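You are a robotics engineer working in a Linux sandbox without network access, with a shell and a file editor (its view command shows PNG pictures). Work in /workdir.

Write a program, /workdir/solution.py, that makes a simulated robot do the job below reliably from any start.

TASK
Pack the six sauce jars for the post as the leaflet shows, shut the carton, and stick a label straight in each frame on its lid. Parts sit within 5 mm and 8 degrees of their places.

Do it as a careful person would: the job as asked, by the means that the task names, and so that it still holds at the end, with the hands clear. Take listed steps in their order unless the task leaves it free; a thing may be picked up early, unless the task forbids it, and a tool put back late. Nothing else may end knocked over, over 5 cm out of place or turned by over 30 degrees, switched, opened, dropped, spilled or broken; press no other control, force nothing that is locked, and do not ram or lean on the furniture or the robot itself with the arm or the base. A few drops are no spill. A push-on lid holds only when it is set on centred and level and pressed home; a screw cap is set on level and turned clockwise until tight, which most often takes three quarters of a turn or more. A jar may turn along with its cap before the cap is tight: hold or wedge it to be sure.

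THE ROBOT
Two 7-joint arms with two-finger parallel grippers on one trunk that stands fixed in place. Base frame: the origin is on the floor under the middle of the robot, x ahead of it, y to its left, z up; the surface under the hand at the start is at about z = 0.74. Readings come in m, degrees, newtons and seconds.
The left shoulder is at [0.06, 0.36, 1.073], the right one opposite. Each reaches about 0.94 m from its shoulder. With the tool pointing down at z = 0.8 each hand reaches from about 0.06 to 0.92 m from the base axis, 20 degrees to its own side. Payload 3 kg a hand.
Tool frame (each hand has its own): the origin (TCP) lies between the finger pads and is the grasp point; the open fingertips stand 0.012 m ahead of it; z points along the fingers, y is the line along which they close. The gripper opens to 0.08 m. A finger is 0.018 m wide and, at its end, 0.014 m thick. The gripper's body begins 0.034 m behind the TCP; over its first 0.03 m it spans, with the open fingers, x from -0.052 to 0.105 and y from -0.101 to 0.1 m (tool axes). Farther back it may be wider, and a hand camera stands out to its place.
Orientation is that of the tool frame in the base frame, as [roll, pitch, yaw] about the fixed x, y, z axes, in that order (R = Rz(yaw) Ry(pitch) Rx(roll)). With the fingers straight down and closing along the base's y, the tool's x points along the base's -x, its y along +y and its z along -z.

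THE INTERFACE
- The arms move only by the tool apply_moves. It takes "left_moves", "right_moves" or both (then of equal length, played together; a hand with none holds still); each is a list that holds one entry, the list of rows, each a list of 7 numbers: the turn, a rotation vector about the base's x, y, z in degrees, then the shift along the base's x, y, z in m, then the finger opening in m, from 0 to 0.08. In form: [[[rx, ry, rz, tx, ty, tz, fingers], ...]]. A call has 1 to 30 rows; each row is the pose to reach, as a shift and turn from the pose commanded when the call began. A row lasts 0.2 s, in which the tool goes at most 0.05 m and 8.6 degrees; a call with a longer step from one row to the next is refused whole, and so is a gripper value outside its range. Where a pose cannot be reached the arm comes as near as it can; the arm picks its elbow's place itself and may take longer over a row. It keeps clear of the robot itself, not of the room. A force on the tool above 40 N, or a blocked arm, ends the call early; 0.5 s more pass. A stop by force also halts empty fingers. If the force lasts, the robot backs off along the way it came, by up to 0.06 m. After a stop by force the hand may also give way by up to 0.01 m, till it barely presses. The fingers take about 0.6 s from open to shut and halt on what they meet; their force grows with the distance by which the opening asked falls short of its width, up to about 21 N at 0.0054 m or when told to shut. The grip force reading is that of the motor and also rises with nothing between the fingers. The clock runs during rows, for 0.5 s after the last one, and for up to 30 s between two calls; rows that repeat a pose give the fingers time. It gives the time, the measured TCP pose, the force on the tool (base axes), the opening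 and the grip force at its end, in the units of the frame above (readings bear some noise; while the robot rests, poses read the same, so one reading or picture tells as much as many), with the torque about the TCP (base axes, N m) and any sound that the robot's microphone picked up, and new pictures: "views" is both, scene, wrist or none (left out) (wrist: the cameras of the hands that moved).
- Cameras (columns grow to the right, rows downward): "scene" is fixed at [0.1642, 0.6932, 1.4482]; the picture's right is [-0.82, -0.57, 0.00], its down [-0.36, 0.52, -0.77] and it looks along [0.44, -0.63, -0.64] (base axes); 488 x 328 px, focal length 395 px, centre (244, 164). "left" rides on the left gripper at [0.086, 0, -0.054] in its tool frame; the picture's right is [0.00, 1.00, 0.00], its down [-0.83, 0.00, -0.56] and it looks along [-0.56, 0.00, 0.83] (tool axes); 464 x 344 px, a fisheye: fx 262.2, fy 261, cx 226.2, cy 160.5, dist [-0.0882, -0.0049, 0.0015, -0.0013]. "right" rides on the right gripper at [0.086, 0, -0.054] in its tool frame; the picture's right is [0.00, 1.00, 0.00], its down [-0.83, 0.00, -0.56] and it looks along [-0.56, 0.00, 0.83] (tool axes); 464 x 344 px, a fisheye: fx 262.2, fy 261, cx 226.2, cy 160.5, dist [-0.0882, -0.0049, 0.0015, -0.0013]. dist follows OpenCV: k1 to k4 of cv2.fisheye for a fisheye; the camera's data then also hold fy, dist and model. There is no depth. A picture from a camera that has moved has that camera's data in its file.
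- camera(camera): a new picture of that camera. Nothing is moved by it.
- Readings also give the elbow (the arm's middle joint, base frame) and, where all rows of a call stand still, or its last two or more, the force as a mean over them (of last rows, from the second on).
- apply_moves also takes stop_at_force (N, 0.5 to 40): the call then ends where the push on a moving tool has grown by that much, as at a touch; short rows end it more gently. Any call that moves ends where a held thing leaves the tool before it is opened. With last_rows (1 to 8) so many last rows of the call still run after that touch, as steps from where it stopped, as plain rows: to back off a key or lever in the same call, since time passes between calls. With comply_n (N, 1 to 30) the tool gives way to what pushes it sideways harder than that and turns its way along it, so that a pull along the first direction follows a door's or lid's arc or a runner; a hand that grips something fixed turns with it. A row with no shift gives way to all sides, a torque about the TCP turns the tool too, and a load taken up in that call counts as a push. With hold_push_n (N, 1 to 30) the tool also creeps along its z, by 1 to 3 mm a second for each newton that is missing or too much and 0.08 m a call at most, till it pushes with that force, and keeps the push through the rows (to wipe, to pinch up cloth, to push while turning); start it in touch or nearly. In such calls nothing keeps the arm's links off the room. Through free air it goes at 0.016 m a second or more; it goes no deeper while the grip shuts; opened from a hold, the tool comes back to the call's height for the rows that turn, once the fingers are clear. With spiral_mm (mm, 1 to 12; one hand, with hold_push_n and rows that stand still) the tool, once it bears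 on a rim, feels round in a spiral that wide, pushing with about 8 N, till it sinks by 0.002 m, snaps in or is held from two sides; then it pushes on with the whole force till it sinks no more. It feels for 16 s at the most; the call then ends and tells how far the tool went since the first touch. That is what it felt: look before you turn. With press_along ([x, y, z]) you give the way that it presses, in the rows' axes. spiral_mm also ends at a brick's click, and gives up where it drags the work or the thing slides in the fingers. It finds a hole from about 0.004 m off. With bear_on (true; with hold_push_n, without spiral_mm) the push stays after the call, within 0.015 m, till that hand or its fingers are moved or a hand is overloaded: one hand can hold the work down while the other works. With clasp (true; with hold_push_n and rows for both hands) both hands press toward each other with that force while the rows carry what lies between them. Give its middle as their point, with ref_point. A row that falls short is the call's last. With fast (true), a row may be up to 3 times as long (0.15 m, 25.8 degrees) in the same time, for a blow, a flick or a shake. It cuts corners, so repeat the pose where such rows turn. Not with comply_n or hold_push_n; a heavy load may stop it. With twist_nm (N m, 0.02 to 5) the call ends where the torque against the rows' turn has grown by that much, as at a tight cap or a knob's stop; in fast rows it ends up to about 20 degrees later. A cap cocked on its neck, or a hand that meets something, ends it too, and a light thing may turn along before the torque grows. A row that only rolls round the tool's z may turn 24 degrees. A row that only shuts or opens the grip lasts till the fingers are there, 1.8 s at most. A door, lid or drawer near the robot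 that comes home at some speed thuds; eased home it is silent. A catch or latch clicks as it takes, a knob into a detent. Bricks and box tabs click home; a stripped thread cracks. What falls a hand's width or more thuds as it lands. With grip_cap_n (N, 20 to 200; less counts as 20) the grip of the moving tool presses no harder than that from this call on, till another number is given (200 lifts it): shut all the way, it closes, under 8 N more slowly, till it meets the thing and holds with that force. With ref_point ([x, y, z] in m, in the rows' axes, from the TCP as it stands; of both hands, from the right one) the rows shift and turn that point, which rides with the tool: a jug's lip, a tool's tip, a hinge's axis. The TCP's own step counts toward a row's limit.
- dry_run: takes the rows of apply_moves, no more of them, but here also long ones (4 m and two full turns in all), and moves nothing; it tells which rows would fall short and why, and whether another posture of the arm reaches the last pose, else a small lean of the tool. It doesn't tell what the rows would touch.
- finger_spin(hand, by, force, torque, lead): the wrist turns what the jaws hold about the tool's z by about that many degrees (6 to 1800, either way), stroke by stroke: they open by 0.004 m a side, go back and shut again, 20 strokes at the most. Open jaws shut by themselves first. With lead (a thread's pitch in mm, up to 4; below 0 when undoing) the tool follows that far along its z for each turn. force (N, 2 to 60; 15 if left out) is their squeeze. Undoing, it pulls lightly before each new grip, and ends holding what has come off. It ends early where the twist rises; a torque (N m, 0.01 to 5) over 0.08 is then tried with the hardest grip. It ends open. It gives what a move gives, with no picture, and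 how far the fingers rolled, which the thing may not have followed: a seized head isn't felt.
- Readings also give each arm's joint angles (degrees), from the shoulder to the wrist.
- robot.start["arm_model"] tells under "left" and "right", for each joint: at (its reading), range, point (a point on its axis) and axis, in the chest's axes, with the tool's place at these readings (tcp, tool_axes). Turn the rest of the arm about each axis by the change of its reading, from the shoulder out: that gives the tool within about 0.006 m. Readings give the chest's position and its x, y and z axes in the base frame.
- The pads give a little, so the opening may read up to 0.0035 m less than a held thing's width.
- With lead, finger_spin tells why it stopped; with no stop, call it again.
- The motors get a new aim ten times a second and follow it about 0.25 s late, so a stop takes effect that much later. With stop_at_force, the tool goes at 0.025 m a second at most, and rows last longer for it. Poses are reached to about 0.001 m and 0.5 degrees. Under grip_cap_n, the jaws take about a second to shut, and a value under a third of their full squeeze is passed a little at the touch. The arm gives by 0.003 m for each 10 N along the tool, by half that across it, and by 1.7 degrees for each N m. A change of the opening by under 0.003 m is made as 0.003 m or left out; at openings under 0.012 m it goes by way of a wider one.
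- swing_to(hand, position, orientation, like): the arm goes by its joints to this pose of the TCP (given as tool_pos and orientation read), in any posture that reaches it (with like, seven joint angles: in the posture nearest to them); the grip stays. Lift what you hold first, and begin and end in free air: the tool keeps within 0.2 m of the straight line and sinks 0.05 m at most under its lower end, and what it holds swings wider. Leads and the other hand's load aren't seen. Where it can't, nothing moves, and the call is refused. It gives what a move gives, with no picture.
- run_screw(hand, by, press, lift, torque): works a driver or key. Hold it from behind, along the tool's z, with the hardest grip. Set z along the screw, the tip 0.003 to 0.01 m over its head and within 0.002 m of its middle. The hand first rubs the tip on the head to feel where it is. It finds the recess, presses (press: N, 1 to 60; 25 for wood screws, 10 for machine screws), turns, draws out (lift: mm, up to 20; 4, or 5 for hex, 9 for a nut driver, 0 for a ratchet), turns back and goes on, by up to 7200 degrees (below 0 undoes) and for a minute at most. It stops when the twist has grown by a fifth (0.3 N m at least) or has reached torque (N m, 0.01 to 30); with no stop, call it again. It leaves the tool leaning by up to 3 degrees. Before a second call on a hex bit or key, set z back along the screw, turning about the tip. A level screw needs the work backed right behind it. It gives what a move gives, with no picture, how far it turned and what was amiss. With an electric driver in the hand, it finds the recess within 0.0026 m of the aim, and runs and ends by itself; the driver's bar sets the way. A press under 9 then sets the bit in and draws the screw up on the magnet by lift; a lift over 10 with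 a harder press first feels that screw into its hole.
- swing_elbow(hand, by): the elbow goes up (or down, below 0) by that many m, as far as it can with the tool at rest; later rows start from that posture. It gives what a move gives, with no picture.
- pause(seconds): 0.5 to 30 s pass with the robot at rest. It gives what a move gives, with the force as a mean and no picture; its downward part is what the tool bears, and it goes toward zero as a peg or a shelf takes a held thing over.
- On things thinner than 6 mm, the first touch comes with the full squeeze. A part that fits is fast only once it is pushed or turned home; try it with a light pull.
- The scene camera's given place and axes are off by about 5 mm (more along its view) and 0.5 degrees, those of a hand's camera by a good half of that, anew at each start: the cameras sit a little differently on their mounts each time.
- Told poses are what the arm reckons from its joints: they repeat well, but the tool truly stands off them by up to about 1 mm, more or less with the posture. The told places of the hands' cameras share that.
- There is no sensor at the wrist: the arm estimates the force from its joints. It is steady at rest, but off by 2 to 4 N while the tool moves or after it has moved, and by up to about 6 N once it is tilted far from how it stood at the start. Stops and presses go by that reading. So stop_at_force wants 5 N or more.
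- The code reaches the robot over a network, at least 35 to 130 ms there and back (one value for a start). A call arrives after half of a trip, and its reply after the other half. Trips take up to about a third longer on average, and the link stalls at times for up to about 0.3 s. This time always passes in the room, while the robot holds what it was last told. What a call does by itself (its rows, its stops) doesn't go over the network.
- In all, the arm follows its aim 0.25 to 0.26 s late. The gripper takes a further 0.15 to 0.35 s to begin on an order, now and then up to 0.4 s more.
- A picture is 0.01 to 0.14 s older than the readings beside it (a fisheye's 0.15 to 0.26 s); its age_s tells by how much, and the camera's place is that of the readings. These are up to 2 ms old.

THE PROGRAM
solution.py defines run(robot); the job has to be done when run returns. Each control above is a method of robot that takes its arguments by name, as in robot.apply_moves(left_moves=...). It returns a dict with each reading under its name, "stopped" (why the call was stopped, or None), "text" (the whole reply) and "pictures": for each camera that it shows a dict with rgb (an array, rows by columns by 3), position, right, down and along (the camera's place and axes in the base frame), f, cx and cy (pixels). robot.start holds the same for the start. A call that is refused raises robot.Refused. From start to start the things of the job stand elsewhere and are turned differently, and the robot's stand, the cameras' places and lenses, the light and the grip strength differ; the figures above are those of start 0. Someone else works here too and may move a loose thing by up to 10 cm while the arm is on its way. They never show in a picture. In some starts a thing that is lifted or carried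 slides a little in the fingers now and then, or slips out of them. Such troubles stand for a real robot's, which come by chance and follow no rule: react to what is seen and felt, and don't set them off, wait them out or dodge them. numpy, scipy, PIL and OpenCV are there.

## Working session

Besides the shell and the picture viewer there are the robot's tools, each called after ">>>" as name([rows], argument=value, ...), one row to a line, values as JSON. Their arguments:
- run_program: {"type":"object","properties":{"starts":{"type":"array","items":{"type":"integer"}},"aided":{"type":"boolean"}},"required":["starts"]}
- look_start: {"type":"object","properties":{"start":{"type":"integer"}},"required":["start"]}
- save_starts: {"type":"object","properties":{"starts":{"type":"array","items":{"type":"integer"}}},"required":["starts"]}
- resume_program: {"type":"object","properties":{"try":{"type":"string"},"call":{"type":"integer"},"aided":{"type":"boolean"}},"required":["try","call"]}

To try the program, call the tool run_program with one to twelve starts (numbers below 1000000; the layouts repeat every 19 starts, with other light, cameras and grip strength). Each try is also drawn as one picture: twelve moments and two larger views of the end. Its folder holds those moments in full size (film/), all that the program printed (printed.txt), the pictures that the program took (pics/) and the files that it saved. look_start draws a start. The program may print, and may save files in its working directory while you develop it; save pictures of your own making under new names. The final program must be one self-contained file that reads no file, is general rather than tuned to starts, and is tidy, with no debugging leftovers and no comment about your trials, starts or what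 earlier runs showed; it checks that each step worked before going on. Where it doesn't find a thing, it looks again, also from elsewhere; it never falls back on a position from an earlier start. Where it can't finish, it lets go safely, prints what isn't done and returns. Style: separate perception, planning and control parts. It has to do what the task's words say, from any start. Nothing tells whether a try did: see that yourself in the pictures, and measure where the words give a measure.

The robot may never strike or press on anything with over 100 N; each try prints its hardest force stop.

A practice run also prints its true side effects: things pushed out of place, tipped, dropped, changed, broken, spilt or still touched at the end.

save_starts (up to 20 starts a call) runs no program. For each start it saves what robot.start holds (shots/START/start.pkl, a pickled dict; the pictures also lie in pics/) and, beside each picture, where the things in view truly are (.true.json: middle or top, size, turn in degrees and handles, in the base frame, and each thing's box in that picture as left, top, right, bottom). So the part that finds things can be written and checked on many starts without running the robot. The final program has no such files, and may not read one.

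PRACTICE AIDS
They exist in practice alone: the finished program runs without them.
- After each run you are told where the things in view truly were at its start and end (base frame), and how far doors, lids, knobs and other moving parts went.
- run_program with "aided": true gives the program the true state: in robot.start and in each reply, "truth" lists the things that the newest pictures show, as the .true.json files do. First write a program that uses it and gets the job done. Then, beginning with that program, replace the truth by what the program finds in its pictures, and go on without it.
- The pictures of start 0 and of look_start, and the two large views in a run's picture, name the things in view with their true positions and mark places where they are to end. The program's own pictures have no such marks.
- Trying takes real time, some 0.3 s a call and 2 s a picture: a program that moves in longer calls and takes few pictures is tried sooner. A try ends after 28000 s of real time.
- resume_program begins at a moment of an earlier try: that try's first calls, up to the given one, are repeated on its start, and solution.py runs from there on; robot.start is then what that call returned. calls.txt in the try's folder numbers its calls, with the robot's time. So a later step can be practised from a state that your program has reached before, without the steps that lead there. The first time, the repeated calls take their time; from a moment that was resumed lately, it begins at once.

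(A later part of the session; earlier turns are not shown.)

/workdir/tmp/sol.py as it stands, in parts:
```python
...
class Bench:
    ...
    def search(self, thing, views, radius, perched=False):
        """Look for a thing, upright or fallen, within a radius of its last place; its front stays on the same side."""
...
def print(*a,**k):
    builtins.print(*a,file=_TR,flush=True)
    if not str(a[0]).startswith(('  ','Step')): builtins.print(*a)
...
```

```bash
cd /workdir; cat dev/p1_view.py
```

```text
# ---------------------------------------------------------------------------
# Perception 1: pictures, and fitting models of known things to their edges
# ---------------------------------------------------------------------------

def hand_blocks(opening, margin=0.0):
    """The gripper as boxes (middle, half size) in the tool frame."""
    blocks = [((0, 0, -70 * MM), (31 * MM, 104 * MM, 36 * MM))]
    for side in (-1, 1):
        y = opening / 2
        blocks.append(((0, side * (y + 7 * MM), 1 * MM), (9 * MM, 7.5 * MM, 11 * MM)))
        blocks.append(((0, side * (y + 12 * MM), -15 * MM), (10.5 * MM, 10 * MM, 7 * MM)))
        blocks.append(((0, side * (y + 16 * MM), -28 * MM), (10.5 * MM, 11 * MM, 7 * MM)))
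    return [(np.array(middle), np.array(half) + margin) for middle, half in blocks]


def crosses_box(eye, points, middle, half):
    """Which of the sight lines from the eye to the points pass through a box."""
    way = points - eye
    way = np.where(np.abs(way) < 1e-9, 1e-9, way)
    low, high = (middle - half - eye) / way, (middle + half - eye) / way
    enter, leave = np.minimum(low, high).max(axis=-1), np.maximum(low, high).min(axis=-1)
    return (enter < leave) & (enter < 1) & (leave > 0)


def crosses_drum(eye, points, radius, bottom, top):
    """Which of the sight lines pass through a cylinder round the z axis."""
    way = points - eye
    a = np.maximum((way[..., :2] ** 2).sum(axis=-1), 1e-12)
    b = way[..., :2] @ eye[:2]
    root = np.sqrt(np.maximum(b * b - a * (eye[:2] @ eye[:2] - radius ** 2), 0))
    rise = np.where(np.abs(way[..., 2]) < 1e-9, 1e-9, way[..., 2])
    low, high = (bottom - eye[2]) / rise, (top - eye[2]) / rise
    enter = np.maximum((-b - root) / a, np.minimum(low, high))
    leave = np.minimum((-b + root) / a, np.maximum(low, high))
    return (enter < leave) & (enter < 1) & (leave > 0)


class Correction:
    """How far a hand camera truly sits from its told place, and how far it may."""

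    def __init__(self, freedom):
        self.pose, self.freedom = np.eye(4), freedom


class View:
    """One picture of a hand camera, balanced so that the bench is grey."""

    LENS_RADIUS = 252
    TINTS = {"light": (0.30, 0.45, 0.25), "brown": (1, 0, -1), "gold": (0.3, 0.9, -1.2),
             "red": (1, -1, 0), "pink": (1.3, -1.4, 0.1), "mauve": (0.9, -1.95, 1.05),
             "yellow": (0.3, 1.0, -0.6), "dark": (-0.30, -0.45, -0.25)}
    HUES = {"brown": ((0.30, -0.35), (0.10, 0.14)), "gold": ((0.21, -0.85), (0.14, 0.35)),
            "red": ((1.10, -0.15), (0.60, 0.30)), "pink": ((0.27, 0.05), (0.14, 0.09)),
            "white": ((0.02, -0.02), (0.15, 0.15))}     # middle and width of log(r/g), log(b/g)

    def __init__(self, picture, tool, opening, mount):
        axes = np.column_stack([picture["right"], picture["down"], picture["along"]])
        self.told = shift(*picture["position"])
        self.told[:3, :3] = Rotation.from_matrix(axes).as_matrix()
        self.tool, self.opening = tool, opening
        self.mount, self.stance = mount, Correction(ARM_SPREAD)     # for all its pictures, and for this one
        self.in_the_way = []                                        # the other hand, if it is in the picture
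        self.focal = np.array([picture["f"], picture.get("fy", picture["f"])])
        self.centre = np.array([picture["cx"], picture["cy"]]) - 0.5
        self.bend = np.r_[1.0, picture.get("dist", np.zeros(4))]
        raw = picture["rgb"].astype(np.float32)
        self.size = raw.shape[1::-1]
        self.grid = np.stack(np.meshgrid(*map(np.arange, self.size)), axis=-1).astype(float)
        self.open = self._open_pixels()
        self.rgb = raw / self._bench_colour(raw)
        self.layers = {}

    @property
    def pose(self):
        return self.told @ self.mount.pose @ self.stance.pose

    @property
    def eye(self):
        return self.pose[:3, 3]

    def _open_pixels(self):
        """Pixels inside the lens circle that do not show the hand itself."""
        coarse = self.grid[::2, ::2]
        to_tool = inverse(self.tool)
        eye, far = apply(to_tool, self.eye), apply(to_tool, self.eye + self.rays(coarse))
        free = np.linalg.norm(coarse - self.centre, axis=-1) < self.LENS_RADIUS
        for middle, half in hand_blocks(self.opening, 2.5 * MM):
            free &= ~crosses_box(eye, far, middle, half)
        free[[0, -1], :] = free[:, [0, -1]] = False
        return cv2.resize(free.astype(np.uint8), self.size, interpolation=cv2.INTER_NEAREST) > 0

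    def _bench_colour(self, raw):
        """The bench is the bluest of the large, fairly bright areas."""
        pixels = cv2.blur(raw, (5, 5))[self.open][::7] + 1
        pixels = pixels[pixels.sum(axis=1) > 0.7 * np.median(pixels.sum(axis=1))]
        warmth = pixels[:, 0] / pixels[:, 2]
        low, high = np.percentile(warmth, [4, 22])
        return np.median(pixels[(warmth >= low) & (warmth <= high)], axis=0).astype(np.float32)

    def layer(self, tint):
        if tint not in self.layers:
            self.layers[tint] = self.rgb @ np.float32(self.TINTS[tint])
        return self.layers[tint]

    def likeness(self, hue):
        """How well each pixel matches a hue (0 to 1); white also has to be lighter than the bench."""
        if ("hue", hue) not in self.layers:
            logs = np.log(cv2.GaussianBlur(self.rgb, (0, 0), 0.8) + 0.03)
            middle, width = np.float32(self.HUES[hue])
            match = 1 / (1 + (((logs[..., ::2] - logs[..., 1:2] - middle) / width) ** 2).sum(axis=-1) ** 2)
            if hue == "white":
                match = np.clip(logs[..., 1] / 0.5, -0.5, match)
            self.layers["hue", hue] = match
        return self.layers["hue", hue]

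    def project(self, points):
        local = apply(inverse(self.pose), points)
        across = np.maximum(np.hypot(local[..., 0], local[..., 1]), 1e-9)
        angle = np.minimum(np.arctan2(across, local[..., 2]), 1.5)
        radius = angle * np.polyval(self.bend[::-1], angle ** 2)
        return self.centre + self.focal * local[..., :2] * (radius / across)[..., None]

    def rays(self, pixels):
        flat = (np.asarray(pixels, float) - self.centre) / self.focal
        radius = np.maximum(np.linalg.norm(flat, axis=-1), 1e-9)
        angles = np.linspace(0, 1.5, 300)
        angle = np.interp(radius, angles * np.polyval(self.bend[::-1], angles ** 2), angles)
        local = np.concatenate([flat * (np.sin(angle) / radius)[..., None], np.cos(angle)[..., None]], axis=-1)
        return local @ self.pose[:3, :3].T

    def onto_level(self, pixels, z):
        rays = self.rays(pixels)
        return self.eye + rays * ((z - self.eye[2]) / np.minimum(rays[..., 2:], -1e-3))

    def shows(self, pixels):
        column = np.clip(np.rint(pixels[..., 0]).astype(int), 0, self.size[0] - 1)
        row = np.clip(np.rint(pixels[..., 1]).astype(int), 0, self.size[1] - 1)
        return self.open[row, column]

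    @staticmethod
    def sample(layer, pixels):
        return ndimage.map_coordinates(layer, [pixels[..., 1], pixels[..., 0]], order=1, mode="nearest")


def span(low, high, step):
    return np.linspace(low, high, 1 + int(np.ceil(abs(high - low) / step)))


def round_about(radius, count=24):
    angles = np.linspace(0, 2 * np.pi, count, endpoint=False)
    return radius * np.column_stack([np.cos(angles), np.sin(angles)])


def area(x_range, y_range, step=6.0):
    return np.array(list(itertools.product(span(*x_range, step), span(*y_range, step))))


def border(half_x, half_y, step=6.0):
    points = area((-half_x, half_x), (-half_y, half_y), step)
    return points[(np.abs(points) > np.array([half_x, half_y]) - 0.01).any(axis=1)]


class Shape:
    """A model of a thing; its methods take mm, with the origin under the thing's middle.

    Marks lie along its edges. Each has a place, the edge's direction, a direction towards
    the side on which its tint is stronger, and the radius of the rod whose outline it is.
    Patches say where a hue is expected (or not, with a weight below zero).
    Boxes and drums block the sight; the points on their tops keep the hands away.
    """

    def __init__(self, name, period, soft_width=None, held_tint=None):
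        self.name, self.period = name, period       # it looks the same when turned by period
        self.soft_width = soft_width                # its free width between the fingers, if it gives
        self.held_tint = held_tint                  # if its edges look different in the hand's shadow
        self.guesses = [np.eye(4)]                  # poses that a match of its patches may stand for
        self.fallen = None                          # a shape with the patches of its look when it lies on its side
        self.points, self.tangents, self.inward, self.tops = np.zeros((4, 0, 3))
        self.radii, self.tints = np.zeros(0), np.zeros(0, dtype="U12")
        self.boxes, self.drums, self.patches = [], [], []

    def marks(self, points, tangents, inward, tint, rod=0.0):
        count = len(points)
        self.points = np.vstack([self.points, points * MM])
        self.tangents = np.vstack([self.tangents, np.broadcast_to(tangents, (count, 3))])
        self.inward = np.vstack([self.inward, np.broadcast_to(inward, (count, 3))])
        self.radii = np.r_[self.radii, np.full(count, rod * MM)]
        self.tints = np.r_[self.tints, [tint] * count]

    def line(self, start, end, inward, tint, count, rod=0.0):
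        start, end = np.array(start, float), np.array(end, float)
        shares = (np.arange(count)[:, None] + 1.0) / (count + 1)
        self.marks(start + shares * (end - start), unit(end - start), inward, tint, rod)

    def rectangle(self, half_x, half_y, z, tint, counts, sense=1, x=0.0, y=0.0):
        for side in (-1, 1):
            self.line((x - half_x, y + side * half_y, z), (x + half_x, y + side * half_y, z),
                      -sense * side * Y, tint, counts[0])
            self.line((x + side * half_x, y - half_y, z), (x + side * half_x, y + half_y, z),
                      -sense * side * X, tint, counts[1])

    def circle(self, radius, z, tint, count, sense=1, y=0.0, rod=0.0, inward=None):
        outward = np.column_stack([round_about(1.0, count), np.zeros(count)])
        self.marks(outward * radius + (0, y, z), np.cross(Z, outward),
                   -sense * outward if inward is None else inward, tint, rod)

    def include(self, other, offset):
        """Take over the marks of another shape."""
        for index in range(len(other.points)):
            self.marks(other.points[[index]] / MM + offset, other.tangents[index], other.inward[index],
                       other.tints[index], other.radii[index] / MM)

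    def patch(self, hue, weight, z, *points):
        self.patches.append((hue, weight, z * MM, np.vstack(points) * MM))

    def top(self, points, z):
        self.tops = np.vstack([self.tops, np.column_stack([points, np.broadcast_to(z, len(points))]) * MM])

    def box(self, x_range, y_range, z_range):
        low, high = np.array([x_range, y_range, z_range], float).T * MM
        self.boxes.append(((low + high) / 2, np.abs(high - low) / 2))
        self.top(area(x_range, y_range), z_range[1])

    def drum(self, radius, bottom, top):
        self.drums.append((radius * MM, bottom * MM, top * MM))

    def squeezed(self, opening):
        """Its look in a grip along y."""
        factor = min(opening / (self.soft_width * MM), 1.0) if self.soft_width else 1.0
        look, scale = copy.copy(self), np.array([1, factor, 1])
        look.points, look.tangents = self.points * scale, unit(self.tangents * scale)
        look.boxes = [(middle * scale, half * scale) for middle, half in self.boxes]
        look.drums = [(radius * factor, bottom, top) for radius, bottom, top in self.drums]
        look.tints = np.full(len(self.tints), self.held_tint) if self.held_tint else self.tints
        return look

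    def blocks(self, eye, points, margin):
        hidden = np.zeros(points.shape[:-1], bool)
        for middle, half in self.boxes:
            hidden |= crosses_box(eye, points, middle, np.maximum(half + margin, 1e-5))
        for radius, bottom, top in self.drums:
            hidden |= crosses_drum(eye, points, radius + margin, bottom - margin, top + margin)
        return hidden


class Thing:
    """A shape at a pose, with how well the pictures bore that pose out (0 to 1)."""

    def __init__(self, shape, pose):
        self.shape, self.look, self.pose = shape, shape, pose
        self.support, self.marks_seen = 0.0, 0
        self.level = pose[2, 3]     # the height at which it was first found

    @property
    def place(self):
        return self.pose[:3, 3]

    @property
    def held(self):
        return self.look is not self.shape

    def hides(self, eye, points, margin):
        to_local = inverse(self.pose)
        return self.look.blocks(apply(to_local, eye), apply(to_local, points), margin)

    def outline(self, view, others=()):
        """The marks in sight: their places, pixels, picture normals and tints."""
        shape, axes = self.look, self.pose[:3, :3]
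        points, tangents = apply(self.pose, shape.points), shape.tangents @ axes.T
        sight = unit(points - view.eye)
        across = np.cross(tangents, points - view.eye)
        miss = np.maximum(np.linalg.norm(across, axis=1), 1e-9)         # by which each edge passes the eye
        broad = (miss > 0.3 * np.linalg.norm(points - view.eye, axis=1)) & (miss > 1.2 * np.abs(shape.radii))
        across = unit(across)
        facing = (across * (shape.inward @ axes.T)).sum(axis=1)
        across *= np.where(shape.radii != 0, np.sign(shape.radii), np.sign(facing))[:, None]
        points = points - across * (miss * np.tan(np.arcsin(np.minimum(np.abs(shape.radii) / miss, 0.9))))[:, None]
        pixels = view.project(points)
        along = unit(view.project(points + tangents * MM) - pixels)
        normals = np.column_stack([-along[:, 1], along[:, 0]])
        normals *= np.sign(((view.project(points + across * MM) - pixels) * normals).sum(axis=1))[:, None]
        seen = broad & view.shows(pixels) & ((np.abs(facing) > 0.1) | (shape.radii != 0))
        seen &= ~self.hides(view.eye, points, -0.3 * MM)
        beside = points - 0.4 * MM * across       # these tints do not show against the thing's own faces
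        seen &= ~np.isin(shape.tints, ("brown", "gold")) | ~self.hides(view.eye, 2 * beside - view.eye, 0)
        for other in {*others, *view.in_the_way}:
            if other is not self and np.linalg.norm(other.place - self.place) < 0.3:
                seen &= ~other.hides(view.eye, points - 2 * MM * sight, 1.0 * MM)
        return points[seen], pixels[seen], normals[seen], shape.tints[seen]


def edge_profiles(view, pixels, normals, tints, reach):
    """How strongly each mark's edge shows at offsets along its normal."""
    offsets = np.arange(-reach - 1.0, reach + 1.01, 0.5)
    along = np.column_stack([normals[:, 1], -normals[:, 0]])
    spots = (pixels[:, None, None] + offsets[:, None, None] * normals[:, None, None]
             + np.array([-1.0, 0.0, 1.0])[:, None] * along[:, None, None])
    light = view.sample(view.layer("light"), spots).mean(axis=2)
    strength = np.zeros((len(pixels), len(offsets) - 2))
    for tint in np.unique(tints):
        rows = tints == tint
        for name in tint.split("|"):
            if name == "line":
                profile = light[rows]
                padded = np.pad(profile, ((0, 0), (3, 3)), mode="edge")
                value = (np.minimum(padded[:, :-6], padded[:, 6:]) - profile)[:, 1:-1] * 2
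            else:
                profile = view.sample(view.layer(name), spots[rows]).mean(axis=2)
                value = profile[:, 2:] - profile[:, :-2]
            strength[rows] = np.maximum(strength[rows], value)
    return offsets[1:-1], strength / (light.mean(axis=1, keepdims=True) + 0.3)


def find_edges(view, pixels, normals, tints, reach):
    """For each mark: the offset in pixels to its edge, and a weight from 0 to 1."""
    offsets, strength = edge_profiles(view, pixels, normals, tints, reach)
    left, middle, right = strength[:, :-2], strength[:, 1:-1], strength[:, 2:]
    peaks = np.where((middle >= left) & (middle > right), middle, 0)
    best = np.argmax(np.sqrt(peaks) * np.exp(-0.5 * (offsets[1:-1] / reach) ** 2), axis=1)
    rows = np.arange(len(pixels))
    a, b, c = left[rows, best], middle[rows, best], right[rows, best]
    offset = offsets[1:-1][best] + 0.5 * np.clip((c - a) / np.maximum(2 * (2 * b - a - c), 1e-6), -0.5, 0.5)
    return offset, np.clip((peaks[rows, best] - 0.015) / 0.045, 0, 1)


def edge_equations(thing, view, others, reach):
    """Offsets of the edges, weights, and their rates with the thing's and the camera's twist."""
    points, pixels, normals, tints = thing.outline(view, others)
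    if len(points) == 0:
        return np.zeros(0), np.zeros(0), np.zeros((0, 6)), np.zeros((0, 6))
    offset, weight = find_edges(view, pixels, normals, tints, reach)
    rate = np.column_stack([((view.project(points + axis * 1e-4) - pixels) * normals).sum(axis=1) / 1e-4
                            for axis in (X, Y, Z)])

    def by_twist(pose):
        return np.hstack([rate @ pose[:3, :3], np.cross(points - pose[:3, 3], rate) @ pose[:3, :3]])

    return offset, weight, by_twist(thing.pose), -by_twist(view.pose)


def spread(x, y, z, roll, pitch, yaw):
    """How far a pose may stray, in mm and degrees about its own axes."""
    return np.maximum(np.r_[np.array([x, y, z]) * MM, np.radians([roll, pitch, yaw])], 1e-6)


def in_own_axes(freedom, pose):
    """A spread in the axes of a thing at a pose, from that in the axes round it."""
    return (freedom.reshape(2, 3) @ np.abs(pose[:3, :3])).ravel()


ON_BENCH = spread(30, 30, 0, 0, 0, 20)
MOUNT_SPREAD = spread(3, 3, 3, 0.3, 0.3, 0.3)
ARM_SPREAD = spread(0.3, 0.3, 0.3, 0.04, 0.04, 0.04)
OTHER_ARM_SPREAD = spread(1.5, 1.5, 1.5, 0.2, 0.2, 0.2)
EDGE_NOISE = 1.0        # pixels; generous, since neighbouring marks err alike


def fit(things, views, freedom=ON_BENCH, others=(), reaches=(6, 4, 3, 2, 1.5, 1.5), mounts=()):
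    """Move the things (and the given camera mounts) until their edges match the pictures."""
    corrections = [*mounts, *(view.stance for view in views)]
    bodies = [*things, *corrections]
    homes = [thing.pose for thing in things] + [np.eye(4)] * len(corrections)
    spreads = np.array(np.broadcast_to(freedom, (len(things), 6)))
    spreads[[thing.shape.period == 0 for thing in things], 5] = 1e-6
    spreads = np.concatenate([spreads.ravel(), *(correction.freedom for correction in corrections)])
    for reach in reaches:
        strayed = np.concatenate([twist_of(inverse(home) @ body.pose) for home, body in zip(homes, bodies)])
        matrix, pull = np.diag(spreads ** -2.0), -strayed / spreads ** 2
        agreed, seen = np.zeros((2, len(things)))
        for view, (index, thing) in itertools.product(views, enumerate(things)):
            offset, weight, by_thing, by_camera = edge_equations(thing, view, [*things, *others], reach)
            agreed[index] += ((weight > 0.2) & (np.abs(offset) < 1.0)).sum()
            seen[index] += len(offset)
            rows = np.zeros((len(offset), len(bodies), 6))
            rows[:, index] = by_thing
            rows[:, [body in (view.mount, view.stance) for body in bodies]] = by_camera[:, None]
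            rows = rows.reshape(len(offset), len(spreads))
            weight = weight / (1 + (offset / (0.45 * reach)) ** 2) / EDGE_NOISE ** 2
            matrix += rows.T @ (rows * weight[:, None])
            pull += rows.T @ (offset * weight)
        for body, step in zip(bodies, np.linalg.solve(matrix, pull).reshape(-1, 6)):
            body.pose = nudged(body.pose, step)
    for thing, good, count in zip(things, agreed, seen):
        thing.support, thing.marks_seen = good / max(count, 1), int(count)


def evidence(thing, pose, views):
    """How many of a thing's marks would lie near edges if it had this pose."""
    trial, total = copy.copy(thing), 0.0
    trial.pose = pose
    for view in views:
        _, pixels, normals, tints = trial.outline(view)
        if len(pixels):
            offset, weight = find_edges(view, pixels, normals, tints, 4)
            total += (weight * np.exp(-(offset / 3) ** 2)).sum()
    return total


def fit_from(guesses, things, views, freedom, others):
    """Fit things, the first one from the best of several guesses at its pose. The first guess is favoured."""
    thing, homes = things[0], [body.pose for body in things[1:]]

    def attempt(guess, bonus=0):
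        for body, pose in zip(things, [guess, *homes]):
            body.pose = pose
        fit(things, views, freedom, others)
        return (thing.marks_seen * (thing.support - 0.3) + bonus,
                [(body.pose, body.support, body.marks_seen) for body in things])

    results = [attempt(guesses[0], 5)]
    if thing.support < 0.88 and thing.marks_seen:
        least = 0.7 * evidence(thing, thing.pose, views)
        ranked = sorted(((evidence(thing, guess, views), guess) for guess in guesses[1:]), key=lambda pair: -pair[0])
        results += [attempt(guess) for score, guess in ranked[:3] if score > least]
    for body, outcome in zip(things, max(results, key=lambda result: result[0])[1]):
        body.pose, body.support, body.marks_seen = outcome


class Survey:
    """Searches a part of the bench for things, by where their hues lie in all the given views."""

    CELL = 3 * MM
    UNSEEN = 0.2        # likeness given to cells that no view shows

    def __init__(self, views, low, high):
        self.views, self.low, self.maps = views, np.array(low, float), {}
        self.grid = np.stack(np.meshgrid(*(np.arange(a, b, self.CELL) for a, b in zip(low, high)),
                                         indexing="ij"), axis=-1)

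    def level(self, hue, z):
        """The mean likeness to a hue at a height; near views count most."""
        if (hue, round(z, 4)) not in self.maps:
            points = np.dstack([self.grid, np.full(self.grid.shape[:2], z)])
            weights = np.full(self.grid.shape[:2], 0.1)
            total = weights * self.UNSEEN
            for view in self.views:
                pixels = view.project(points).astype(np.float32)
                weight = view.shows(pixels) / ((points - view.eye) ** 2).sum(axis=-1)
                total += weight * cv2.remap(view.likeness(hue), pixels, None, cv2.INTER_LINEAR)
                weights += weight
            self.maps[hue, round(z, 4)] = np.float32(total / weights)
        return self.maps[hue, round(z, 4)]

    def scores(self, shape, z, yaw):
        total = 0.0
        for hue, weight, height, points in shape.patches:
            cells = np.rint(points @ turn(Z, yaw)[:2, :2].T / self.CELL).astype(int)
            half = np.abs(cells).max()
            kernel = np.zeros((2 * half + 1, 2 * half + 1), np.float32)
            np.add.at(kernel, tuple((cells + half).T), weight / len(cells))
            total = total + cv2.filter2D(self.level(hue, z + height), -1, kernel, borderType=cv2.BORDER_REPLICATE)
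        return total

    def candidates(self, shape, z, count, yaws=None):
        """The likeliest poses, best first, each with its score."""
        yaws = np.arange(0.0, max(shape.period, 1.0), 5.0) if yaws is None else yaws
        stack = np.array([self.scores(shape, z, yaw) for yaw in yaws])
        best = stack.max(axis=0)
        peaks = np.argwhere(best == ndimage.maximum_filter(best, size=13))
        peaks = sorted(map(tuple, peaks), key=lambda cell: -best[cell])[:count]
        return [(best[cell], upright(*self.grid[cell], z, yaws[np.argmax(stack[(slice(None), *cell)])]))
                for cell in peaks]
```

```bash
cd /workdir; cat dev/p2_things.py; cat dev/tail.py; cat dev/t9.py; cat dev/ed.py; cat solution.py | tail -40
```

```text
# ---------------------------------------------------------------------------
# Perception 2: the things of this job (x runs along a thing, y away from its front)
# ---------------------------------------------------------------------------

BENCH = 0.74
BENCH_AREA = (0.14, -0.56), (1.06, 0.62)


def carton_shape():
    shape = Shape("carton", 180)
    shape.rectangle(96, 65, 46, "light|brown", (22, 16))
    shape.rectangle(93, 62, 46, "light|brown", (22, 16), sense=-1)
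    shape.rectangle(100, 69, 24, "brown", (12, 8))
    shape.rectangle(100, 69, 0, "brown", (12, 8))
    for side in (-1, 1):
        shape.box((-96, 96), (side * 62, side * 65), (0, 46))
        shape.box((side * 93, side * 96), (-65, 65), (0, 46))
        shape.box((-100, 100), (side * 65, side * 69), (0, 24))
        shape.box((side * 96, side * 100), (-69, 69), (0, 24))
    shape.patch("brown", 0.5, 42, border(94, 63))
    shape.patch("brown", 0.5, 12, border(96, 65))
    shape.patch("brown", -0.5, 46, border(107, 76))
    shape.patch("brown", -0.3, 0, border(109, 78))
    return shape


def pad_shape():
    shape = Shape("foam pad", 180, soft_width=33.3, held_tint="light|dark")
    shape.rectangle(86, 60, 10, "light", (20, 14))
    for y in (-31, 31):
        shape.circle(14, 10, "light", 14, sense=-1, y=y)
    shape.box((-86, 86), (-60, 60), (0, 10))
    shape.patch("white", 0.6, 10, border(79, 53))
    shape.patch("white", -0.6, 10, border(93, 67))
    shape.patch("white", 0.3, 10, round_about(21) + (0, 31), round_about(21) - (0, 31))
    shape.patch("white", -0.3, 8, round_about(6) + (0, 31), round_about(6) - (0, 31))
    return shape


def divider_shape(name, half):
    shape = Shape(name, 180, held_tint="light|dark|brown")
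    for side in (-1, 1):
        shape.line((-half, side * 1.5, 34), (half, side * 1.5, 34), -side * Y, "light|brown", int(half / 3.5))
        shape.line((-half, side * 1.5, 0), (half, side * 1.5, 0), Z, "brown", int(half / 7))
        for face in (-1.5, 1.5):
            shape.line((side * half, face, 0), (side * half, face, 34), unit(-side * X - face / 1.5 * Y), "brown", 10)
        for z, inward in ((0, Z), (34, -Z)):
            shape.line((side * half, -1.5, z), (side * half, 1.5, z), unit(inward - side * X), "brown", 3)
    shape.box((-half, half), (-1.5, 1.5), (0, 34))
    for z in (10, 26):
        shape.patch("brown", 0.5, z, area((4 - half, half - 4), (0, 0)))
    shape.patch("brown", -0.5, 42, area((-half, half), (0, 0)))
    shape.patch("brown", -0.5, 18, *(area((side * (half + 5), side * (half + 11)), (0, 0)) for side in (-1, 1)))
    return shape


def rack_shape():
    """The block in whose slots the dividers stand; it is known by them."""
    shape = Shape("rack", 360)
    for divider, offset in RACK_SLOTS:
        shape.include(divider, offset)
    shape.box((-35, 35), (-60, 60), (0, 17))
    shape.patch("brown", 0.3, 15, area((-28, 28), (-54, 54)))
    shape.patch("brown", 0.4, 26, area((-60, -40), (-42, 0), 42), area((40, 60), (-42, 0), 42))
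    shape.patch("brown", 0.4, 26, area((-88, -44), (42, 42)), area((44, 88), (42, 42)))
    shape.patch("brown", -0.6, 26, area((-92, -70), (-42, 0), 21), area((70, 92), (-42, 0), 21),
                area((-104, -100), (36, 48)), area((100, 104), (36, 48)))
    shape.patch("brown", -0.5, 15, area((-80, 80), (72, 72)), area((-60, 60), (-72, -72)))
    shape.guesses = [turn(Z, half) @ shift(x * MM) for half in (0, 180) for x in (-18, 0, 18)]
    return shape


def on_its_side(radius, height):
    """A shape for the patches of a round thing that lies with its top towards x."""
    shape = Shape("fallen", 360)
    shape.guesses = [shift((x - height / 2) * MM, 0, radius * MM) @ turn(Y, 90) for x in (0, -6, 6)]
    return shape


def sleeve_shape():
    shape = Shape("net sleeve", 0, soft_width=53)
    shape.circle(25, 46.3, "pink|mauve", 28, rod=1.8)
    shape.circle(25, 46.3, "pink|mauve", 28, rod=-1.8)
    shape.circle(26.8, 1.5, "pink|mauve", 20)
    shape.drum(24.5, 0, 43)
    shape.top(round_about(26.5, 30), 48)
    shape.patch("pink", 1.0, 46, round_about(25, 40))
    shape.patch("pink", -0.5, 46, round_about(34, 40))
    shape.patch("pink", -0.3, 46, round_about(15))
    shape.fallen = on_its_side(26.5, 48)
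    for y in (0, 15, 24):
        z = 26.5 + np.sqrt(25 ** 2 - y ** 2)
        shape.fallen.patch("pink", 0.4, z, area((-22, 22), (-y, y), 44))
        shape.fallen.patch("pink", -0.2, z, area((-32, 32), (-y, y), 64))
    return shape


def jar_shape():
    shape = Shape("sauce jar", 0)
    shape.circle(20.9, 69.5, "gold", 32)
    shape.circle(21.2, 58.6, "yellow", 24, inward=Z)
    shape.circle(22.3, 40.6, "red", 24, inward=Z)
    shape.circle(21.9, 1.5, "red", 24, inward=Z)
    for side, (low, high, radius, tint, count) in itertools.product((-1, 1), (
            (58, 70, 21.0, "gold", 2), (40, 58, 22.0, "red", 4), (16, 40, 22.3, "light|dark", 5), (2, 16, 22.0, "red", 2))):
        shape.line((0, 0, low), (0, 0, high), X, tint, count, rod=side * radius)
    shape.drum(22.0, 1, 56)
    shape.drum(20.9, 56, 69)
    shape.top(np.vstack([round_about(22), round_about(12, 12)]), 70)
    shape.patch("gold", 1.0, 68, round_about(16), round_about(8, 12))
    shape.patch("gold", -0.7, 70, round_about(31))
    shape.fallen = on_its_side(22, 70)
    shape.fallen.patch("gold", 0.4, 42, area((27, 33), (-9, 9)))
    shape.fallen.patch("red", 0.6, 42, area((9, 20), (-9, 9)), area((-31, -24), (-9, 9)))
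    shape.fallen.patch("red", -0.4, 42, area((-15, 0), (-9, 9)))
    return shape


def lid_shape():
    shape = Shape("lid", 180)
    shape.rectangle(100, 69, 67, "light|brown", (22, 16))
    shape.rectangle(100, 69, 0, "brown", (14, 10))
    for side in (-1, 1):
        shape.rectangle(32, 48.75, 67, "line", (6, 9), x=side * 55)
        shape.line((0, -36, 96.5), (0, 36, 96.5), X, "red", 8, rod=side * 5)
    shape.box((-100, 100), (-69, 69), (0, 67))
    shape.box((-4, 4), (-47, 47), (92.5, 100.5))
    shape.patch("brown", 0.6, 66, border(93, 62))
    shape.patch("brown", -0.6, 67, border(108, 77))
    shape.patch("red", 0.6, 96, area((0, 0), (-36, 36)))
    return shape


def label_shape(name, hue):
    shape = Shape(name, 180, held_tint="light|dark|red")
    shape.rectangle(25, 40, 0, "light" if hue == "white" else "red", (20, 16))
    shape.box((-25, 25), (-40, 40), (-0.2, 0))
    shape.patch(hue, 1.0, 0, border(20, 35))
    shape.patch(hue, -0.8, 0, border(31, 46))
    return shape


def feeder_shape():
    """The dark block on which the labels wait; the origin is midway between them."""
    shape = Shape("label feeder", 360)
    for label, offset in FEEDER_SPOTS:
        shape.include(label, offset)
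    shape.box((-76, 76), (-13, 50), (0, 85))
    shape.patch("red", 0.7, 86, border(20, 35) + (40, 0))
    shape.patch("red", -0.5, 86, border(31, 46) + (40, 0))
    shape.patch("white", 0.4, 86, border(20, 35) - (40, 0))
    shape.patch("white", -0.6, 85, area((-9, 9), (-8, 40)), area((-66, 66), (45, 45)))
    return shape


def leaflet_shape():
    """A sheet leaning back from its lower edge, known by the two lowest drawings."""
    shape = Shape("leaflet", 360)
    back, rise = np.cos(np.radians(60)), np.sin(np.radians(60))
    for up, left, right in ((38, -140, -70), (60, -140, -125), (22, 56, 144), (78, 56, 144)):
        shape.patch("brown", 0.25, up * rise, area((left, right), (up * back,) * 2))
    shape.patch("red", 0.25, 50 * rise, area((118, 134), (50 * back,) * 2))
    shape.patch("brown", -0.6, 50 * rise, *(area(xs, (50 * back,) * 2) for xs in ((-195, -160), (-45, 40), (160, 195))))
    sheet = area((-212, 212), (0, 310), 8)
    shape.top(sheet * (1, back), sheet[:, 1] * rise + 4)
    return shape


LONG, SHORT = divider_shape("long divider", 92), divider_shape("short divider", 61)
FRAGILE, ADDRESS = label_shape("fragile label", "red"), label_shape("address label", "white")
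RACK_SLOTS = (LONG, (0, 42, 7)), (SHORT, (0, 0, 7)), (SHORT, (0, -42, 7))
FEEDER_SPOTS = (FRAGILE, (40, 0, 86)), (ADDRESS, (-40, 0, 86))
CARTON, PAD, SLEEVE, JAR, LID = carton_shape(), pad_shape(), sleeve_shape(), jar_shape(), lid_shape()
RACK, FEEDER, LEAFLET = rack_shape(), feeder_shape(), leaflet_shape()


# ---- development logging ----
import pickle, time, sys
import builtins
_TR=open('trace.txt','w')
def print(*a,**k):
    builtins.print(*a,file=_TR,flush=True)
    if not str(a[0]).startswith(('  ','Step')): builtins.print(*a)
_LOG=[]; _T={'t':0.0,'truth':{}}
def _desc(T):
    e=Rotation.from_matrix(T[:3,:3]).as_euler('xyz',degrees=True)
    return '[%.1f %.1f %.1f | %.1f %.1f %.1f]'%(*(T[:3,3]*1000),*e)
def _caller(n=2):
    f=sys._getframe(n); out=[]
    while f and len(out)<3:
        if not f.f_code.co_name.startswith(('_','<')): out.append(f.f_code.co_name)
        f=f.f_back
    return '<'.join(out)
_play0=Arm._play
def _play(self,poses,openings,**kw):
    rb=self.robot; box={}
    class R:
        Refused=rb.Refused
        def apply_moves(s,**k):
            box['r']=rb.apply_moves(**k); _T['n']=_T.get('n',0)+1; return box['r']
    self.robot=R()
    try: _play0(self,poses,openings,**kw)
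    finally:
        self.robot=rb
        if 'r' in box:
            r=box['r']; s=self.side; _T['t']=r['t']
            extra=[l[:170] for l in r['text'].split('\n') if l and not l.startswith(('left_','right_','t:','chest','stops so far','truth','left joints allow','right joints allow'))]
            print(f"  #{_T['n']} t{r['t']} {s[0]} {_caller()} n{len(poses)} {_desc(self.pose)} e{np.round((self.pose[:3,3]-poses[-1][:3,3])*1000,1).tolist()} F{r[s+'_wrist_force']} op{self.opening} gf{self.squeeze} el{np.round(r[s+'_elbow'],2).tolist()} {extra or ''}")
Arm._play=_play
_look0=Arm.look
def _look(self):
    r=self.robot.camera(camera=self.side); _T['n']=_T.get('n',0)+1
    v=View(r['pictures'][self.side],self.pose,self.opening,self.mount); v.index=len(_LOG)
    P=_T.get('packer')
    _LOG.append((_caller(),self.side,r['pictures'][self.side],self.pose,self.opening,self.mount.pose.copy(),[(t.shape.name,t.pose.copy(),None if t.look is t.shape else np.abs(t.look.points[:,1]).max()/np.abs(t.shape.points[:,1]).max()) for t in P.bench.things],r.get('truth')))
    if r.get('truth'): _T['truth']=r['truth']
    print(f"  #{_T['n']} PIC {v.index} {self.side[0]} {_caller()}")
    return v
Arm.look=_look
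def _true(thing):
    name={'carton':'jar carton','lid':'carton lid'}.get(thing.shape.name,thing.shape.name)
    c=[t for t in _T['truth'] or [] if t['name']==name and 'centre' in t and len(thing.shape.tops)]
    if not c: return ''
    mid=apply(thing.pose,[0,0,{'lid':0.051}.get(thing.shape.name,thing.shape.tops[:,2].max()/2)])
    t=min(c,key=lambda t:np.linalg.norm(np.array(t['centre'])-mid))
    return ' TRUE-est %s yaw %.1f'%(np.round((np.array(t['centre'])-mid)*1000,1).tolist(),wrap(t.get('yaw',0)-yaw_of(thing.pose),180) if thing.shape.period else 0)
def _wrap(name):
    f=getattr(Bench,name)
    def g(self,thing,*a,**k):
        before=thing.pose.copy(); r=f(self,thing,*a,**k)
        if _caller().startswith('review') and r and flat_distance(before,thing.pose)<0.005: return r
        for t in [thing]+([a[0]] if name=='fit_pair' else []):
            print(f"    {name} {t.shape.name} -> {r} sup {t.support:.2f}/{t.marks_seen} {_desc(t.pose)}"+(f" moved {_desc(inverse(before)@t.pose)}" if t is thing else '')+_true(t))
        return r
    setattr(Bench,name,g)
for _n in ('confirm','search','fit_pair'): _wrap(_n)
_misfit0=misfit
def misfit(shape,pose,wanted):
    r=_misfit0(shape,pose,wanted); print(f"    misfit {shape.name} {_caller()} aside {r[0]*1000:.1f} high {r[1]*1000:.1f} lean {r[2]:.1f} {_desc(inverse(wanted)@pose)}"); return r
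_init0=Hands.__init__
def _init(self,*a): _init0(self,*a); _T['packer']=self
Hands.__init__=_init
_cal0=Hands.calibrate
def _cal(self,side):
    if side=='right':
        for t in self.bench.things: print('    stock',t.shape.name,f'{t.support:.2f}',_desc(t.pose))
    _cal0(self,side); print('    mount',side,_desc(self.arms[side].mount.pose),self.bench.one(PAD).support)
Hands.calibrate=_cal
def _state(P):
    th=P.bench.things
    return dict(things=[(t.shape.name,t.pose,t.level) for t in th],packed={th.index(t):o for t,o in P.bench.packed.items()},spots=P.bench.spots,
                arms={s:(a.mount.pose,a.aim,a.asked) for s,a in P.arms.items()},busy=P.busy.side)
_STATES={}
def _mark(cls,name):
    f=getattr(cls,name)
    def g(self,*a,**k):
        _STATES[_T.get('n',0)]=(name,a[0].name,_state(self.hands)); print(f"  STATE after call {_T.get('n',0)}: {name} {a[0].name}")
        return f(self,*a,**k)
    setattr(cls,name,g)
_mark(Packer,'pack_one'); _mark(Labeller,'stick')
_held0=Bench.fit_held
def _held(self,thing,base,views,tool,pinch,*a):
    r=_held0(self,thing,base,views,tool,pinch,*a); print(f"    slide {thing.shape.name} {_desc(inverse(tool)@thing.pose@inverse(pinch))}"); return r
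Bench.fit_held=_held
_run0=run
def run(robot):
    np.set_printoptions(legacy='1.25',suppress=True)
    try: _run0(robot)
    except Exception:
        import traceback; print(traceback.format_exc()[-900:])
    finally: pickle.dump(_LOG,open('log.pkl','wb')); pickle.dump(_STATES,open('states.pkl','wb')); print('cpu',time.process_time())
exec(open('dev/sv.py').read())
import time
SH={s.name:s for s in (CARTON,PAD,RACK,SLEEVE,JAR,LID,FEEDER,LEAFLET,LONG,SHORT,FRAGILE,ADDRESS)}
def world(s):
    B=Bench(); B.things=[Thing(SH[k],p) for k,p in pickle.load(open(f'tmp/stock{s}.pkl','rb'))]
    B.parcel=B.one(CARTON); B.spots=[t.pose for t in B.things if t.shape in (PAD,SLEEVE,JAR)]; return B
for s in map(int,sys.argv[1:]):
    t0=time.time(); B=world(s)
    C=B.parcel; busy='left'; line=f'{s:2d}'
    for sh,seats in ((PAD,[PAD_SEAT]),(LONG,[LONG_SEAT]),(SHORT,SHORT_SEATS),(SLEEVE,CELL_SEATS),(JAR,CELL_SEATS),(LID,[LID_SEAT])):
        line+=' |'+sh.name[:3]
        for seat in seats:
            th=min(B.loose(sh),key=lambda t:flat_distance(t.pose,C.pose)); goal=C.pose@seat; way=HANDLING[sh]
            p=plan_transfer(th,goal,B.besides(th),busy); busy=p.side if p else busy
            if p is None: line+=' NONE'+str(th.place[:2].round(2))
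            else:
                O=Obstacles(B.besides(th)); pick=th.pose@turn(Z,p.turn)@p.grasp; g=raised(goal,way.drop)
                place=g@turn(Z,best_turn(p.side,g,p.grasp,way.turns,way.release,O)[1])@p.grasp
                g1=O.gaps(pick,hand_columns(way.approach)).min()/MM; g2=O.gaps(place,hand_columns(way.release)).min()/MM
                line+=f' {p.side[0]}{min(g1,99):.0f}/{g2:.0f}'
                if lean_of(p.grasp@DOWN)>1: line+='t%.0f'%lean_of(p.grasp@DOWN)
                if sh in (LONG,SHORT,PAD): line+='(%.0f,%.0f)'%(p.grasp[0,3]/MM,p.grasp[2,3]/MM)
                if sh is SLEEVE and p.grasp[2,3]>0.049: line+='HI'
                try:
                    r=plan_route(p.side,raised(pick,0.02),raised(place,max(way.mouth+0.015,0.07)),hand_columns(way.squeeze,(sh,inverse(p.grasp))),O)
                    if len(r)>3: line+='V'
                    if r[0][2,3]-pick[2,3]>0.125: line+='H%.0f'%((r[0][2,3]-pick[2,3])/MM)
                except Setback: line+='NOROUTE'
            th.pose=goal; B.mark_packed(th)
    for sh,fr in LABEL_FRAMES:
        l=B.one(sh); r=plan_label(l,B.one(LID).pose@fr,B.besides(l,B.one(FEEDER),B.one(ADDRESS),B.one(FRAGILE))); line+=' '+str(r and (r.slope,r.skew))
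    print(line,'%.0fs'%(time.time()-t0))
def sub(f,a,b,n=1):
    s=open(f).read(); assert s.count(a)>=1,(f,a)
    if n==1: assert s.count(a)==1,(f,a,s.count(a))
    open(f,'w').write(s.replace(a,b))
G='dev/p0_geom.py'; V='dev/p1_view.py'; T='dev/p2_things.py'; B='dev/p2b_bench.py'; P='dev/p3_plan.py'; C='dev/p4_control.py'; J='dev/p5_job.py'

def between(f,a,b,new):
    s=open(f).read(); assert s.count(a)==1,(f,a,s.count(a)); i=s.index(a); j=s.index(b,i) if b else len(s); open(f,'w').write(s[:i]+new+s[j:])


def twist_of(pose):
    return np.r_[pose[:3, 3], Rotation.from_matrix(pose[:3, :3]).as_rotvec()]


def yaw_of(pose):
    return np.degrees(np.arctan2(pose[1, 0] - pose[0, 1], pose[0, 0] + pose[1, 1]))


def lean_of(pose):
    return np.degrees(np.arccos(np.clip(pose[2, 2], -1, 1)))


def wrap(degrees, period=360.0):
    return (degrees + period / 2) % period - period / 2


def unit(vectors):
    return vectors / np.maximum(np.linalg.norm(vectors, axis=-1, keepdims=True), 1e-12)


def flat_distance(a, b):
    return float(np.linalg.norm(a[:2, 3] - b[:2, 3]))

import re
def run(robot):
    for side,sg in (('left',1),('right',-1)):
        p=np.array(robot.start[side+'_tool_pos']); S=np.array([0.06,0.36*sg])
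        for b in (-70,-50,-30,-10,10,30):
            line=f'{side} bearing {b}:'
            d=np.array([np.cos(np.radians(b)),sg*np.sin(np.radians(b))])
            for z in (0.755,0.78,0.81,0.865,0.95,1.04):
                rs=np.arange(0.34,0.225,-0.004)
                rows=[[0,0,0,*(np.r_[S+0.42*d,z]-p),0.08]]+[[0,0,0,*(np.r_[S+r*d,z]-p),0.08] for r in rs]
                t=robot.dry_run(**{side+'_moves':[np.array(rows).tolist()]})['text']
                m=re.search(r'row (\d+): ([^;]*); short by ([0-9.]+)',t)
                if m: line+=' z%.0f %.0f %s |'%(z*1000,(rs[max(int(m[1])-2,0)]+float(m[3]))*1000,m[2].replace('the arm would meet ','')[:13])
                else: line+=' '+t[:40]
            print(line)
```

```bash
cd /workdir; ls; cat dev/tr.sh; ls runs 2>/dev/null | tail; ls -d */ ; ls tries | tail -20
```

```text
dev
pics
runs
shots
solution.py
start0
tmp
#!/bin/bash
# tr.sh RUN FROM TO : trace lines from call FROM to call TO, shortened
awk -v a=$2 -v b=$3 '{ if (match($0,/^  #[0-9]+/)) n=substr($0,4,RLENGTH-3)+0; if (n>=a && n<=b) print }' /workdir/runs/$1/trace.txt | sed -E 's/ el\[[^]]*\]//; s/, /,/g; s/^ +//; s/<pack(<steps)?//; s/move<//; s/move_fingers<//; s/-0\.0([] ,])/0\1/g; s/([[ ,])0\.0([] ,])/\10\2/g; s/-?1(79\.[7-9]|80\.0) /180 /; s/ -> None//; s/foam pad/pad/; s/ divider//; s/net sleeve/sleeve/; s/sauce jar/jar/' | grep -v "^#[0-9]* PIC.* watch" | cut -c1-${4:-190}
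035_start47
035_start53
036_start5
037_start38
037_start43
037_start45
037_start52
037_start55
037_start56
038_start5
dev/
pics/
runs/
shots/
start0/
tmp/ls: cannot access 'tries': No such file or directory
```

```bash
cd /workdir; grep -n -i "setback" runs/037_start43/trace.txt; grep -n -i "joint 4\|robot's body" runs/037_start43/trace.txt | cut -c1-420; ls runs/037_start43; grep -n "" runs/037_start43/calls.txt | sed -n 60,75p | cut -c1-200
```

```text
70:Setback: the foam pad slipped out of the fingers.
167:Setback: a pose was out of reach.
181:Setback: a pose was out of reach.
195:Setback: a pose was out of reach.
205:Setback: a pose was out of reach.
406:Setback: the fingers did not get hold of the net sleeve.
424:Setback: the net sleeve slipped out of the fingers.
166:  #92 t181.6 l move<pick<fetch n10 [342.2 419.3 809.9 | -179.9 0.2 90.3] e[0.2, 0.4, 32.9] F[-0.1, -1.1, 0.1] op0.0182 gf0.1 el[0.13, 0.41, 1.39] ['left hand out of reach, approached as far as the arm can: row 2 (row 2: joint 4 at its end (1 is at the shoulder); short by 0.007 m and 0.0 degrees)']
180:  #101 t194.0 l move<pick<fetch n10 [341.6 420.0 811.1 | -179.9 -0.1 90.3] e[-0.2, 1.3, 34.1] F[-1.4, -0.9, 0.0] op0.0182 gf0.2 el[0.13, 0.41, 1.39] ['left hand out of reach, approached as far as the arm can: row 2 (row 2: joint 4 at its end (1 is at the shoulder); short by 0.007 m and 0.0 degrees)']
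194:  #110 t210.6 l move<pick<fetch n10 [342.1 418.6 809.9 | 179.8 -0.4 -89.8] e[0.2, -0.4, 32.9] F[-0.8, 0.1, -0.4] op0.0182 gf0.2 el[0.13, 0.41, 1.39] ['left hand out of reach, approached as far as the arm can: row 2 (row 2: joint 4 at its end (1 is at the shoulder); short by 0.007 m and 0.0 degrees)']
204:  #117 t221.6 l move<approach<pick n7 [341.9 407.2 812.8 | -179.9 0.0 -89.9] e[-0.1, -0.4, 3.8] F[-0.4, -1.3, -0.4] op0.0182 gf0.0 el[0.12, 0.41, 1.39] ["left hand out of reach, approached as far as the arm can: row 5 (row 5: the arm would meet the robot's body; short by 0.003 m and 0.0 degrees)"]
calls.txt
film
film.png
log.pkl
pics
printed.txt
solution.py
states.pkl
trace.txt
60:60 118.1 s apply_moves
61:61 120.7 s apply_moves
62:62 120.8 s camera
63:63 121.0 s camera
64:64 126.0 s apply_moves
65:65 132.2 s apply_moves
66:66 132.3 s camera
67:67 134.7 s apply_moves
68:68 134.8 s camera
69:69 137.4 s apply_moves
70:70 138.8 s apply_moves
71:71 140.8 s apply_moves
72:72 147.5 s apply_moves
73:73 149.7 s apply_moves
74:74 150.5 s apply_moves
75:75 154.5 s apply_moves
```

```bash
cd /workdir; cat dev/p0_geom.py > solution.py; cat >> solution.py <<'EOF'
import re
def run(robot):
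    for side,sg in (('left',1),('right',-1)):
        p=np.array(robot.start[side+'_tool_pos']); S=np.array([0.06,0.36*sg])
        for b in (-50,-30,-10,10,30):
            d=np.array([np.cos(np.radians(b)),sg*np.sin(np.radians(b))])
            for yaw in (-90,0,90):
                line=f'{side} bearing {b} yaw {yaw}:'
                for r in (0.275,0.285,0.295,0.305,0.315):
                    zs=np.arange(0.865,0.754,-0.01)
                    rows=[[0,0,yaw,*(np.r_[S+0.42*d,0.92]-p),0.08],[0,0,yaw,*(np.r_[S+r*d,0.92]-p),0.08]]+[[0,0,yaw,*(np.r_[S+r*d,z]-p),0.08] for z in zs]
                    t=robot.dry_run(**{side+'_moves':[np.array(rows).tolist()]})['text']
                    m=re.search(r'row (\d+): ([^;]*); short by ([0-9.]+)',t)
                    if m: line+=' r%.0f z%.0f %s |'%(r*1000,np.r_[0.92,0.92,zs][int(m[1])-1]*1000,m[2].replace('the arm would meet ','')[:13])
                    else: line+=' r%.0f ok |'%(r*1000)
                print(line)
EOF
```

```text
(no output)
```

>>> run_program(starts=[5], aided=true)

```text
start 5: the program ran to its end; ended at 20 s after 150 calls; force stops 0; side effects: none; picture: runs/039_start5/film.png
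truly, at the start (base frame, m): jar carton middle [0.56, 0.106, 0.763], turned -89.0 degrees; foam pad middle [0.403, 0.077, 0.745], turned -95.0 degrees; long divider middle [0.385, 0.38, 0.764], turned -90.0 degrees; short divider middle [0.343, 0.38, 0.764], turned -90.0 degrees; short divider middle [0.301, 0.38, 0.764], turned -90.0 degrees; net sleeve middle [0.29, -0.066, 0.764], turned 90.0 degrees; sauce jar middle [0.538, -0.063, 0.775], turned -95.0 degrees; net sleeve middle [0.315, -0.142, 0.764], turned 88.0 degrees; sauce jar middle [0.496, -0.188, 0.775], turned -88.0 degrees; net sleeve middle [0.259, -0.228, 0.764], turned -28.0 degrees; sauce jar middle [0.486, -0.266, 0.775], turned -64.0 degrees; net sleeve middle [0.407, -0.224, 0.764], turned -82.0 degrees; sauce jar middle [0.618, -0.051, 0.775], turned -83.0 degrees; net sleeve middle [0.405, -0.124, 0.764], turned 136.0 degrees; sauce jar middle [0.59, -0.17, 0.775], turned 97.0 degrees; net sleeve middle [0.672, -0.235, 0.764], turned 52.0 degrees
truly, at the end (base frame, m): jar carton middle [0.56, 0.106, 0.763], turned -89.0 degrees; foam pad middle [0.403, 0.077, 0.745], turned -95.0 degrees; long divider middle [0.385, 0.38, 0.764], turned -90.0 degrees; short divider middle [0.343, 0.38, 0.764], turned -90.0 degrees; short divider middle [0.301, 0.38, 0.764], turned -90.0 degrees; net sleeve middle [0.29, -0.066, 0.764], turned 90.0 degrees; sauce jar middle [0.538, -0.063, 0.775], turned -95.0 degrees; net sleeve middle [0.315, -0.142, 0.764], turned 88.0 degrees; sauce jar middle [0.496, -0.188, 0.775], turned -88.0 degrees; net sleeve middle [0.259, -0.228, 0.764], turned -28.0 degrees; sauce jar middle [0.486, -0.266, 0.775], turned -64.0 degrees; net sleeve middle [0.407,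 -0.224, 0.764], turned -82.0 degrees; sauce jar middle [0.618, -0.051, 0.775], turned -83.0 degrees; net sleeve middle [0.405, -0.124, 0.764], turned 136.0 degrees; sauce jar middle [0.59, -0.17, 0.775], turned 97.0 degrees; net sleeve middle [0.672, -0.235, 0.764], turned 52.0 degrees
left bearing -50 yaw -90: r275 ok | r285 z805 joint 4 at it | r295 ok | r305 ok | r315 ok |
left bearing -50 yaw 0: r275 ok | r285 ok | r295 ok | r305 ok | r315 ok |
left bearing -50 yaw 90: r275 ok | r285 ok | r295 ok | r305 ok | r315 ok |
left bearing -30 yaw -90: r275 ok | r285 ok | r295 ok | r305 ok | r315 ok |
left bearing -30 yaw 0: r275 ok | r285 ok | r295 ok | r305 ok | r315 ok |
left bearing -30 yaw 90: r275 ok | r285 ok | r295 ok | r305 ok | r315 ok |
left bearing -10 yaw -90: r275 ok | r285 ok | r295 ok | r305 ok | r315 ok |
left bearing -10 yaw 0: r275 ok | r285 ok | r295 ok | r305 ok | r315 ok |
left bearing -10 yaw 90: r275 ok | r285 ok | r295 ok | r305 ok | r315 ok |
left bearing 10 yaw -90: r275 ok | r285 ok | r295 ok | r305 ok | r315 ok |
left bearing 10 yaw 0: r275 ok | r285 ok | r295 ok | r305 ok | r315 ok |
left bearing 10 yaw 90: r275 ok | r285 ok | r295 ok | r305 ok | r315 ok |
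left bearing 30 yaw -90: r275 ok | r285 ok | r295 ok | r305 ok | r315 ok |
left bearing 30 yaw 0: r275 ok | r285 ok | r295 ok | r305 ok | r315 ok |
left bearing 30 yaw 90: r275 ok | r285 ok | r295 ok | r305 ok | r315 ok |
right bearing -50 yaw -90: r275 ok | r285 ok | r295 ok | r305 ok | r315 ok |
right bearing -50 yaw 0: r275 ok | r285 ok | r295 ok | r305 ok | r315 ok |
right bearing -50 yaw 90: r275 ok | r285 z805 joint 4 at it | r295 ok | r305 ok | r315 ok |
right bearing -30 yaw -90: r275 ok | r285 ok | r295 ok | r305 ok | r315 ok |
right bearing -30 yaw 0: r275 ok | r285 ok | r295 ok | r305 ok | r315 ok |
right bearing -30 yaw 90: r275 ok | r285 ok | r295 ok | r305 ok | r315 ok |
right bearing -10 yaw -90: r275 ok | r285 ok | r295 ok | r305 ok | r315 ok |
right bearing -10 yaw 0: r275 ok | r285 ok | r295 ok | r305 ok | r315 ok |
right bearing -10 yaw 90: r275 ok | r285 ok | r295 ok | r305 ok | r315 ok |
right bearing 10 yaw -90: r275 ok | r285 ok | r295 ok | r305 ok | r315 ok |
right bearing 10 yaw 0: r275 ok | r285 ok | r295 ok | r305 ok | r315 ok |
right bearing 10 yaw 90: r275 ok | r285 z805 joint 4 at it | r295 ok | r305 ok | r315 ok |
right bearing 30 yaw -90: r275 ok | r285 ok | r295 ok | r305 ok | r315 ok |
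right bearing 30 yaw 0: r275 ok | r285 ok | r295 ok | r305 ok | r315 ok |
right bearing 30 yaw 90: r275 ok | r285 z805 joint 4 at it | r295 ok | r305 ok | r315 ok |
```

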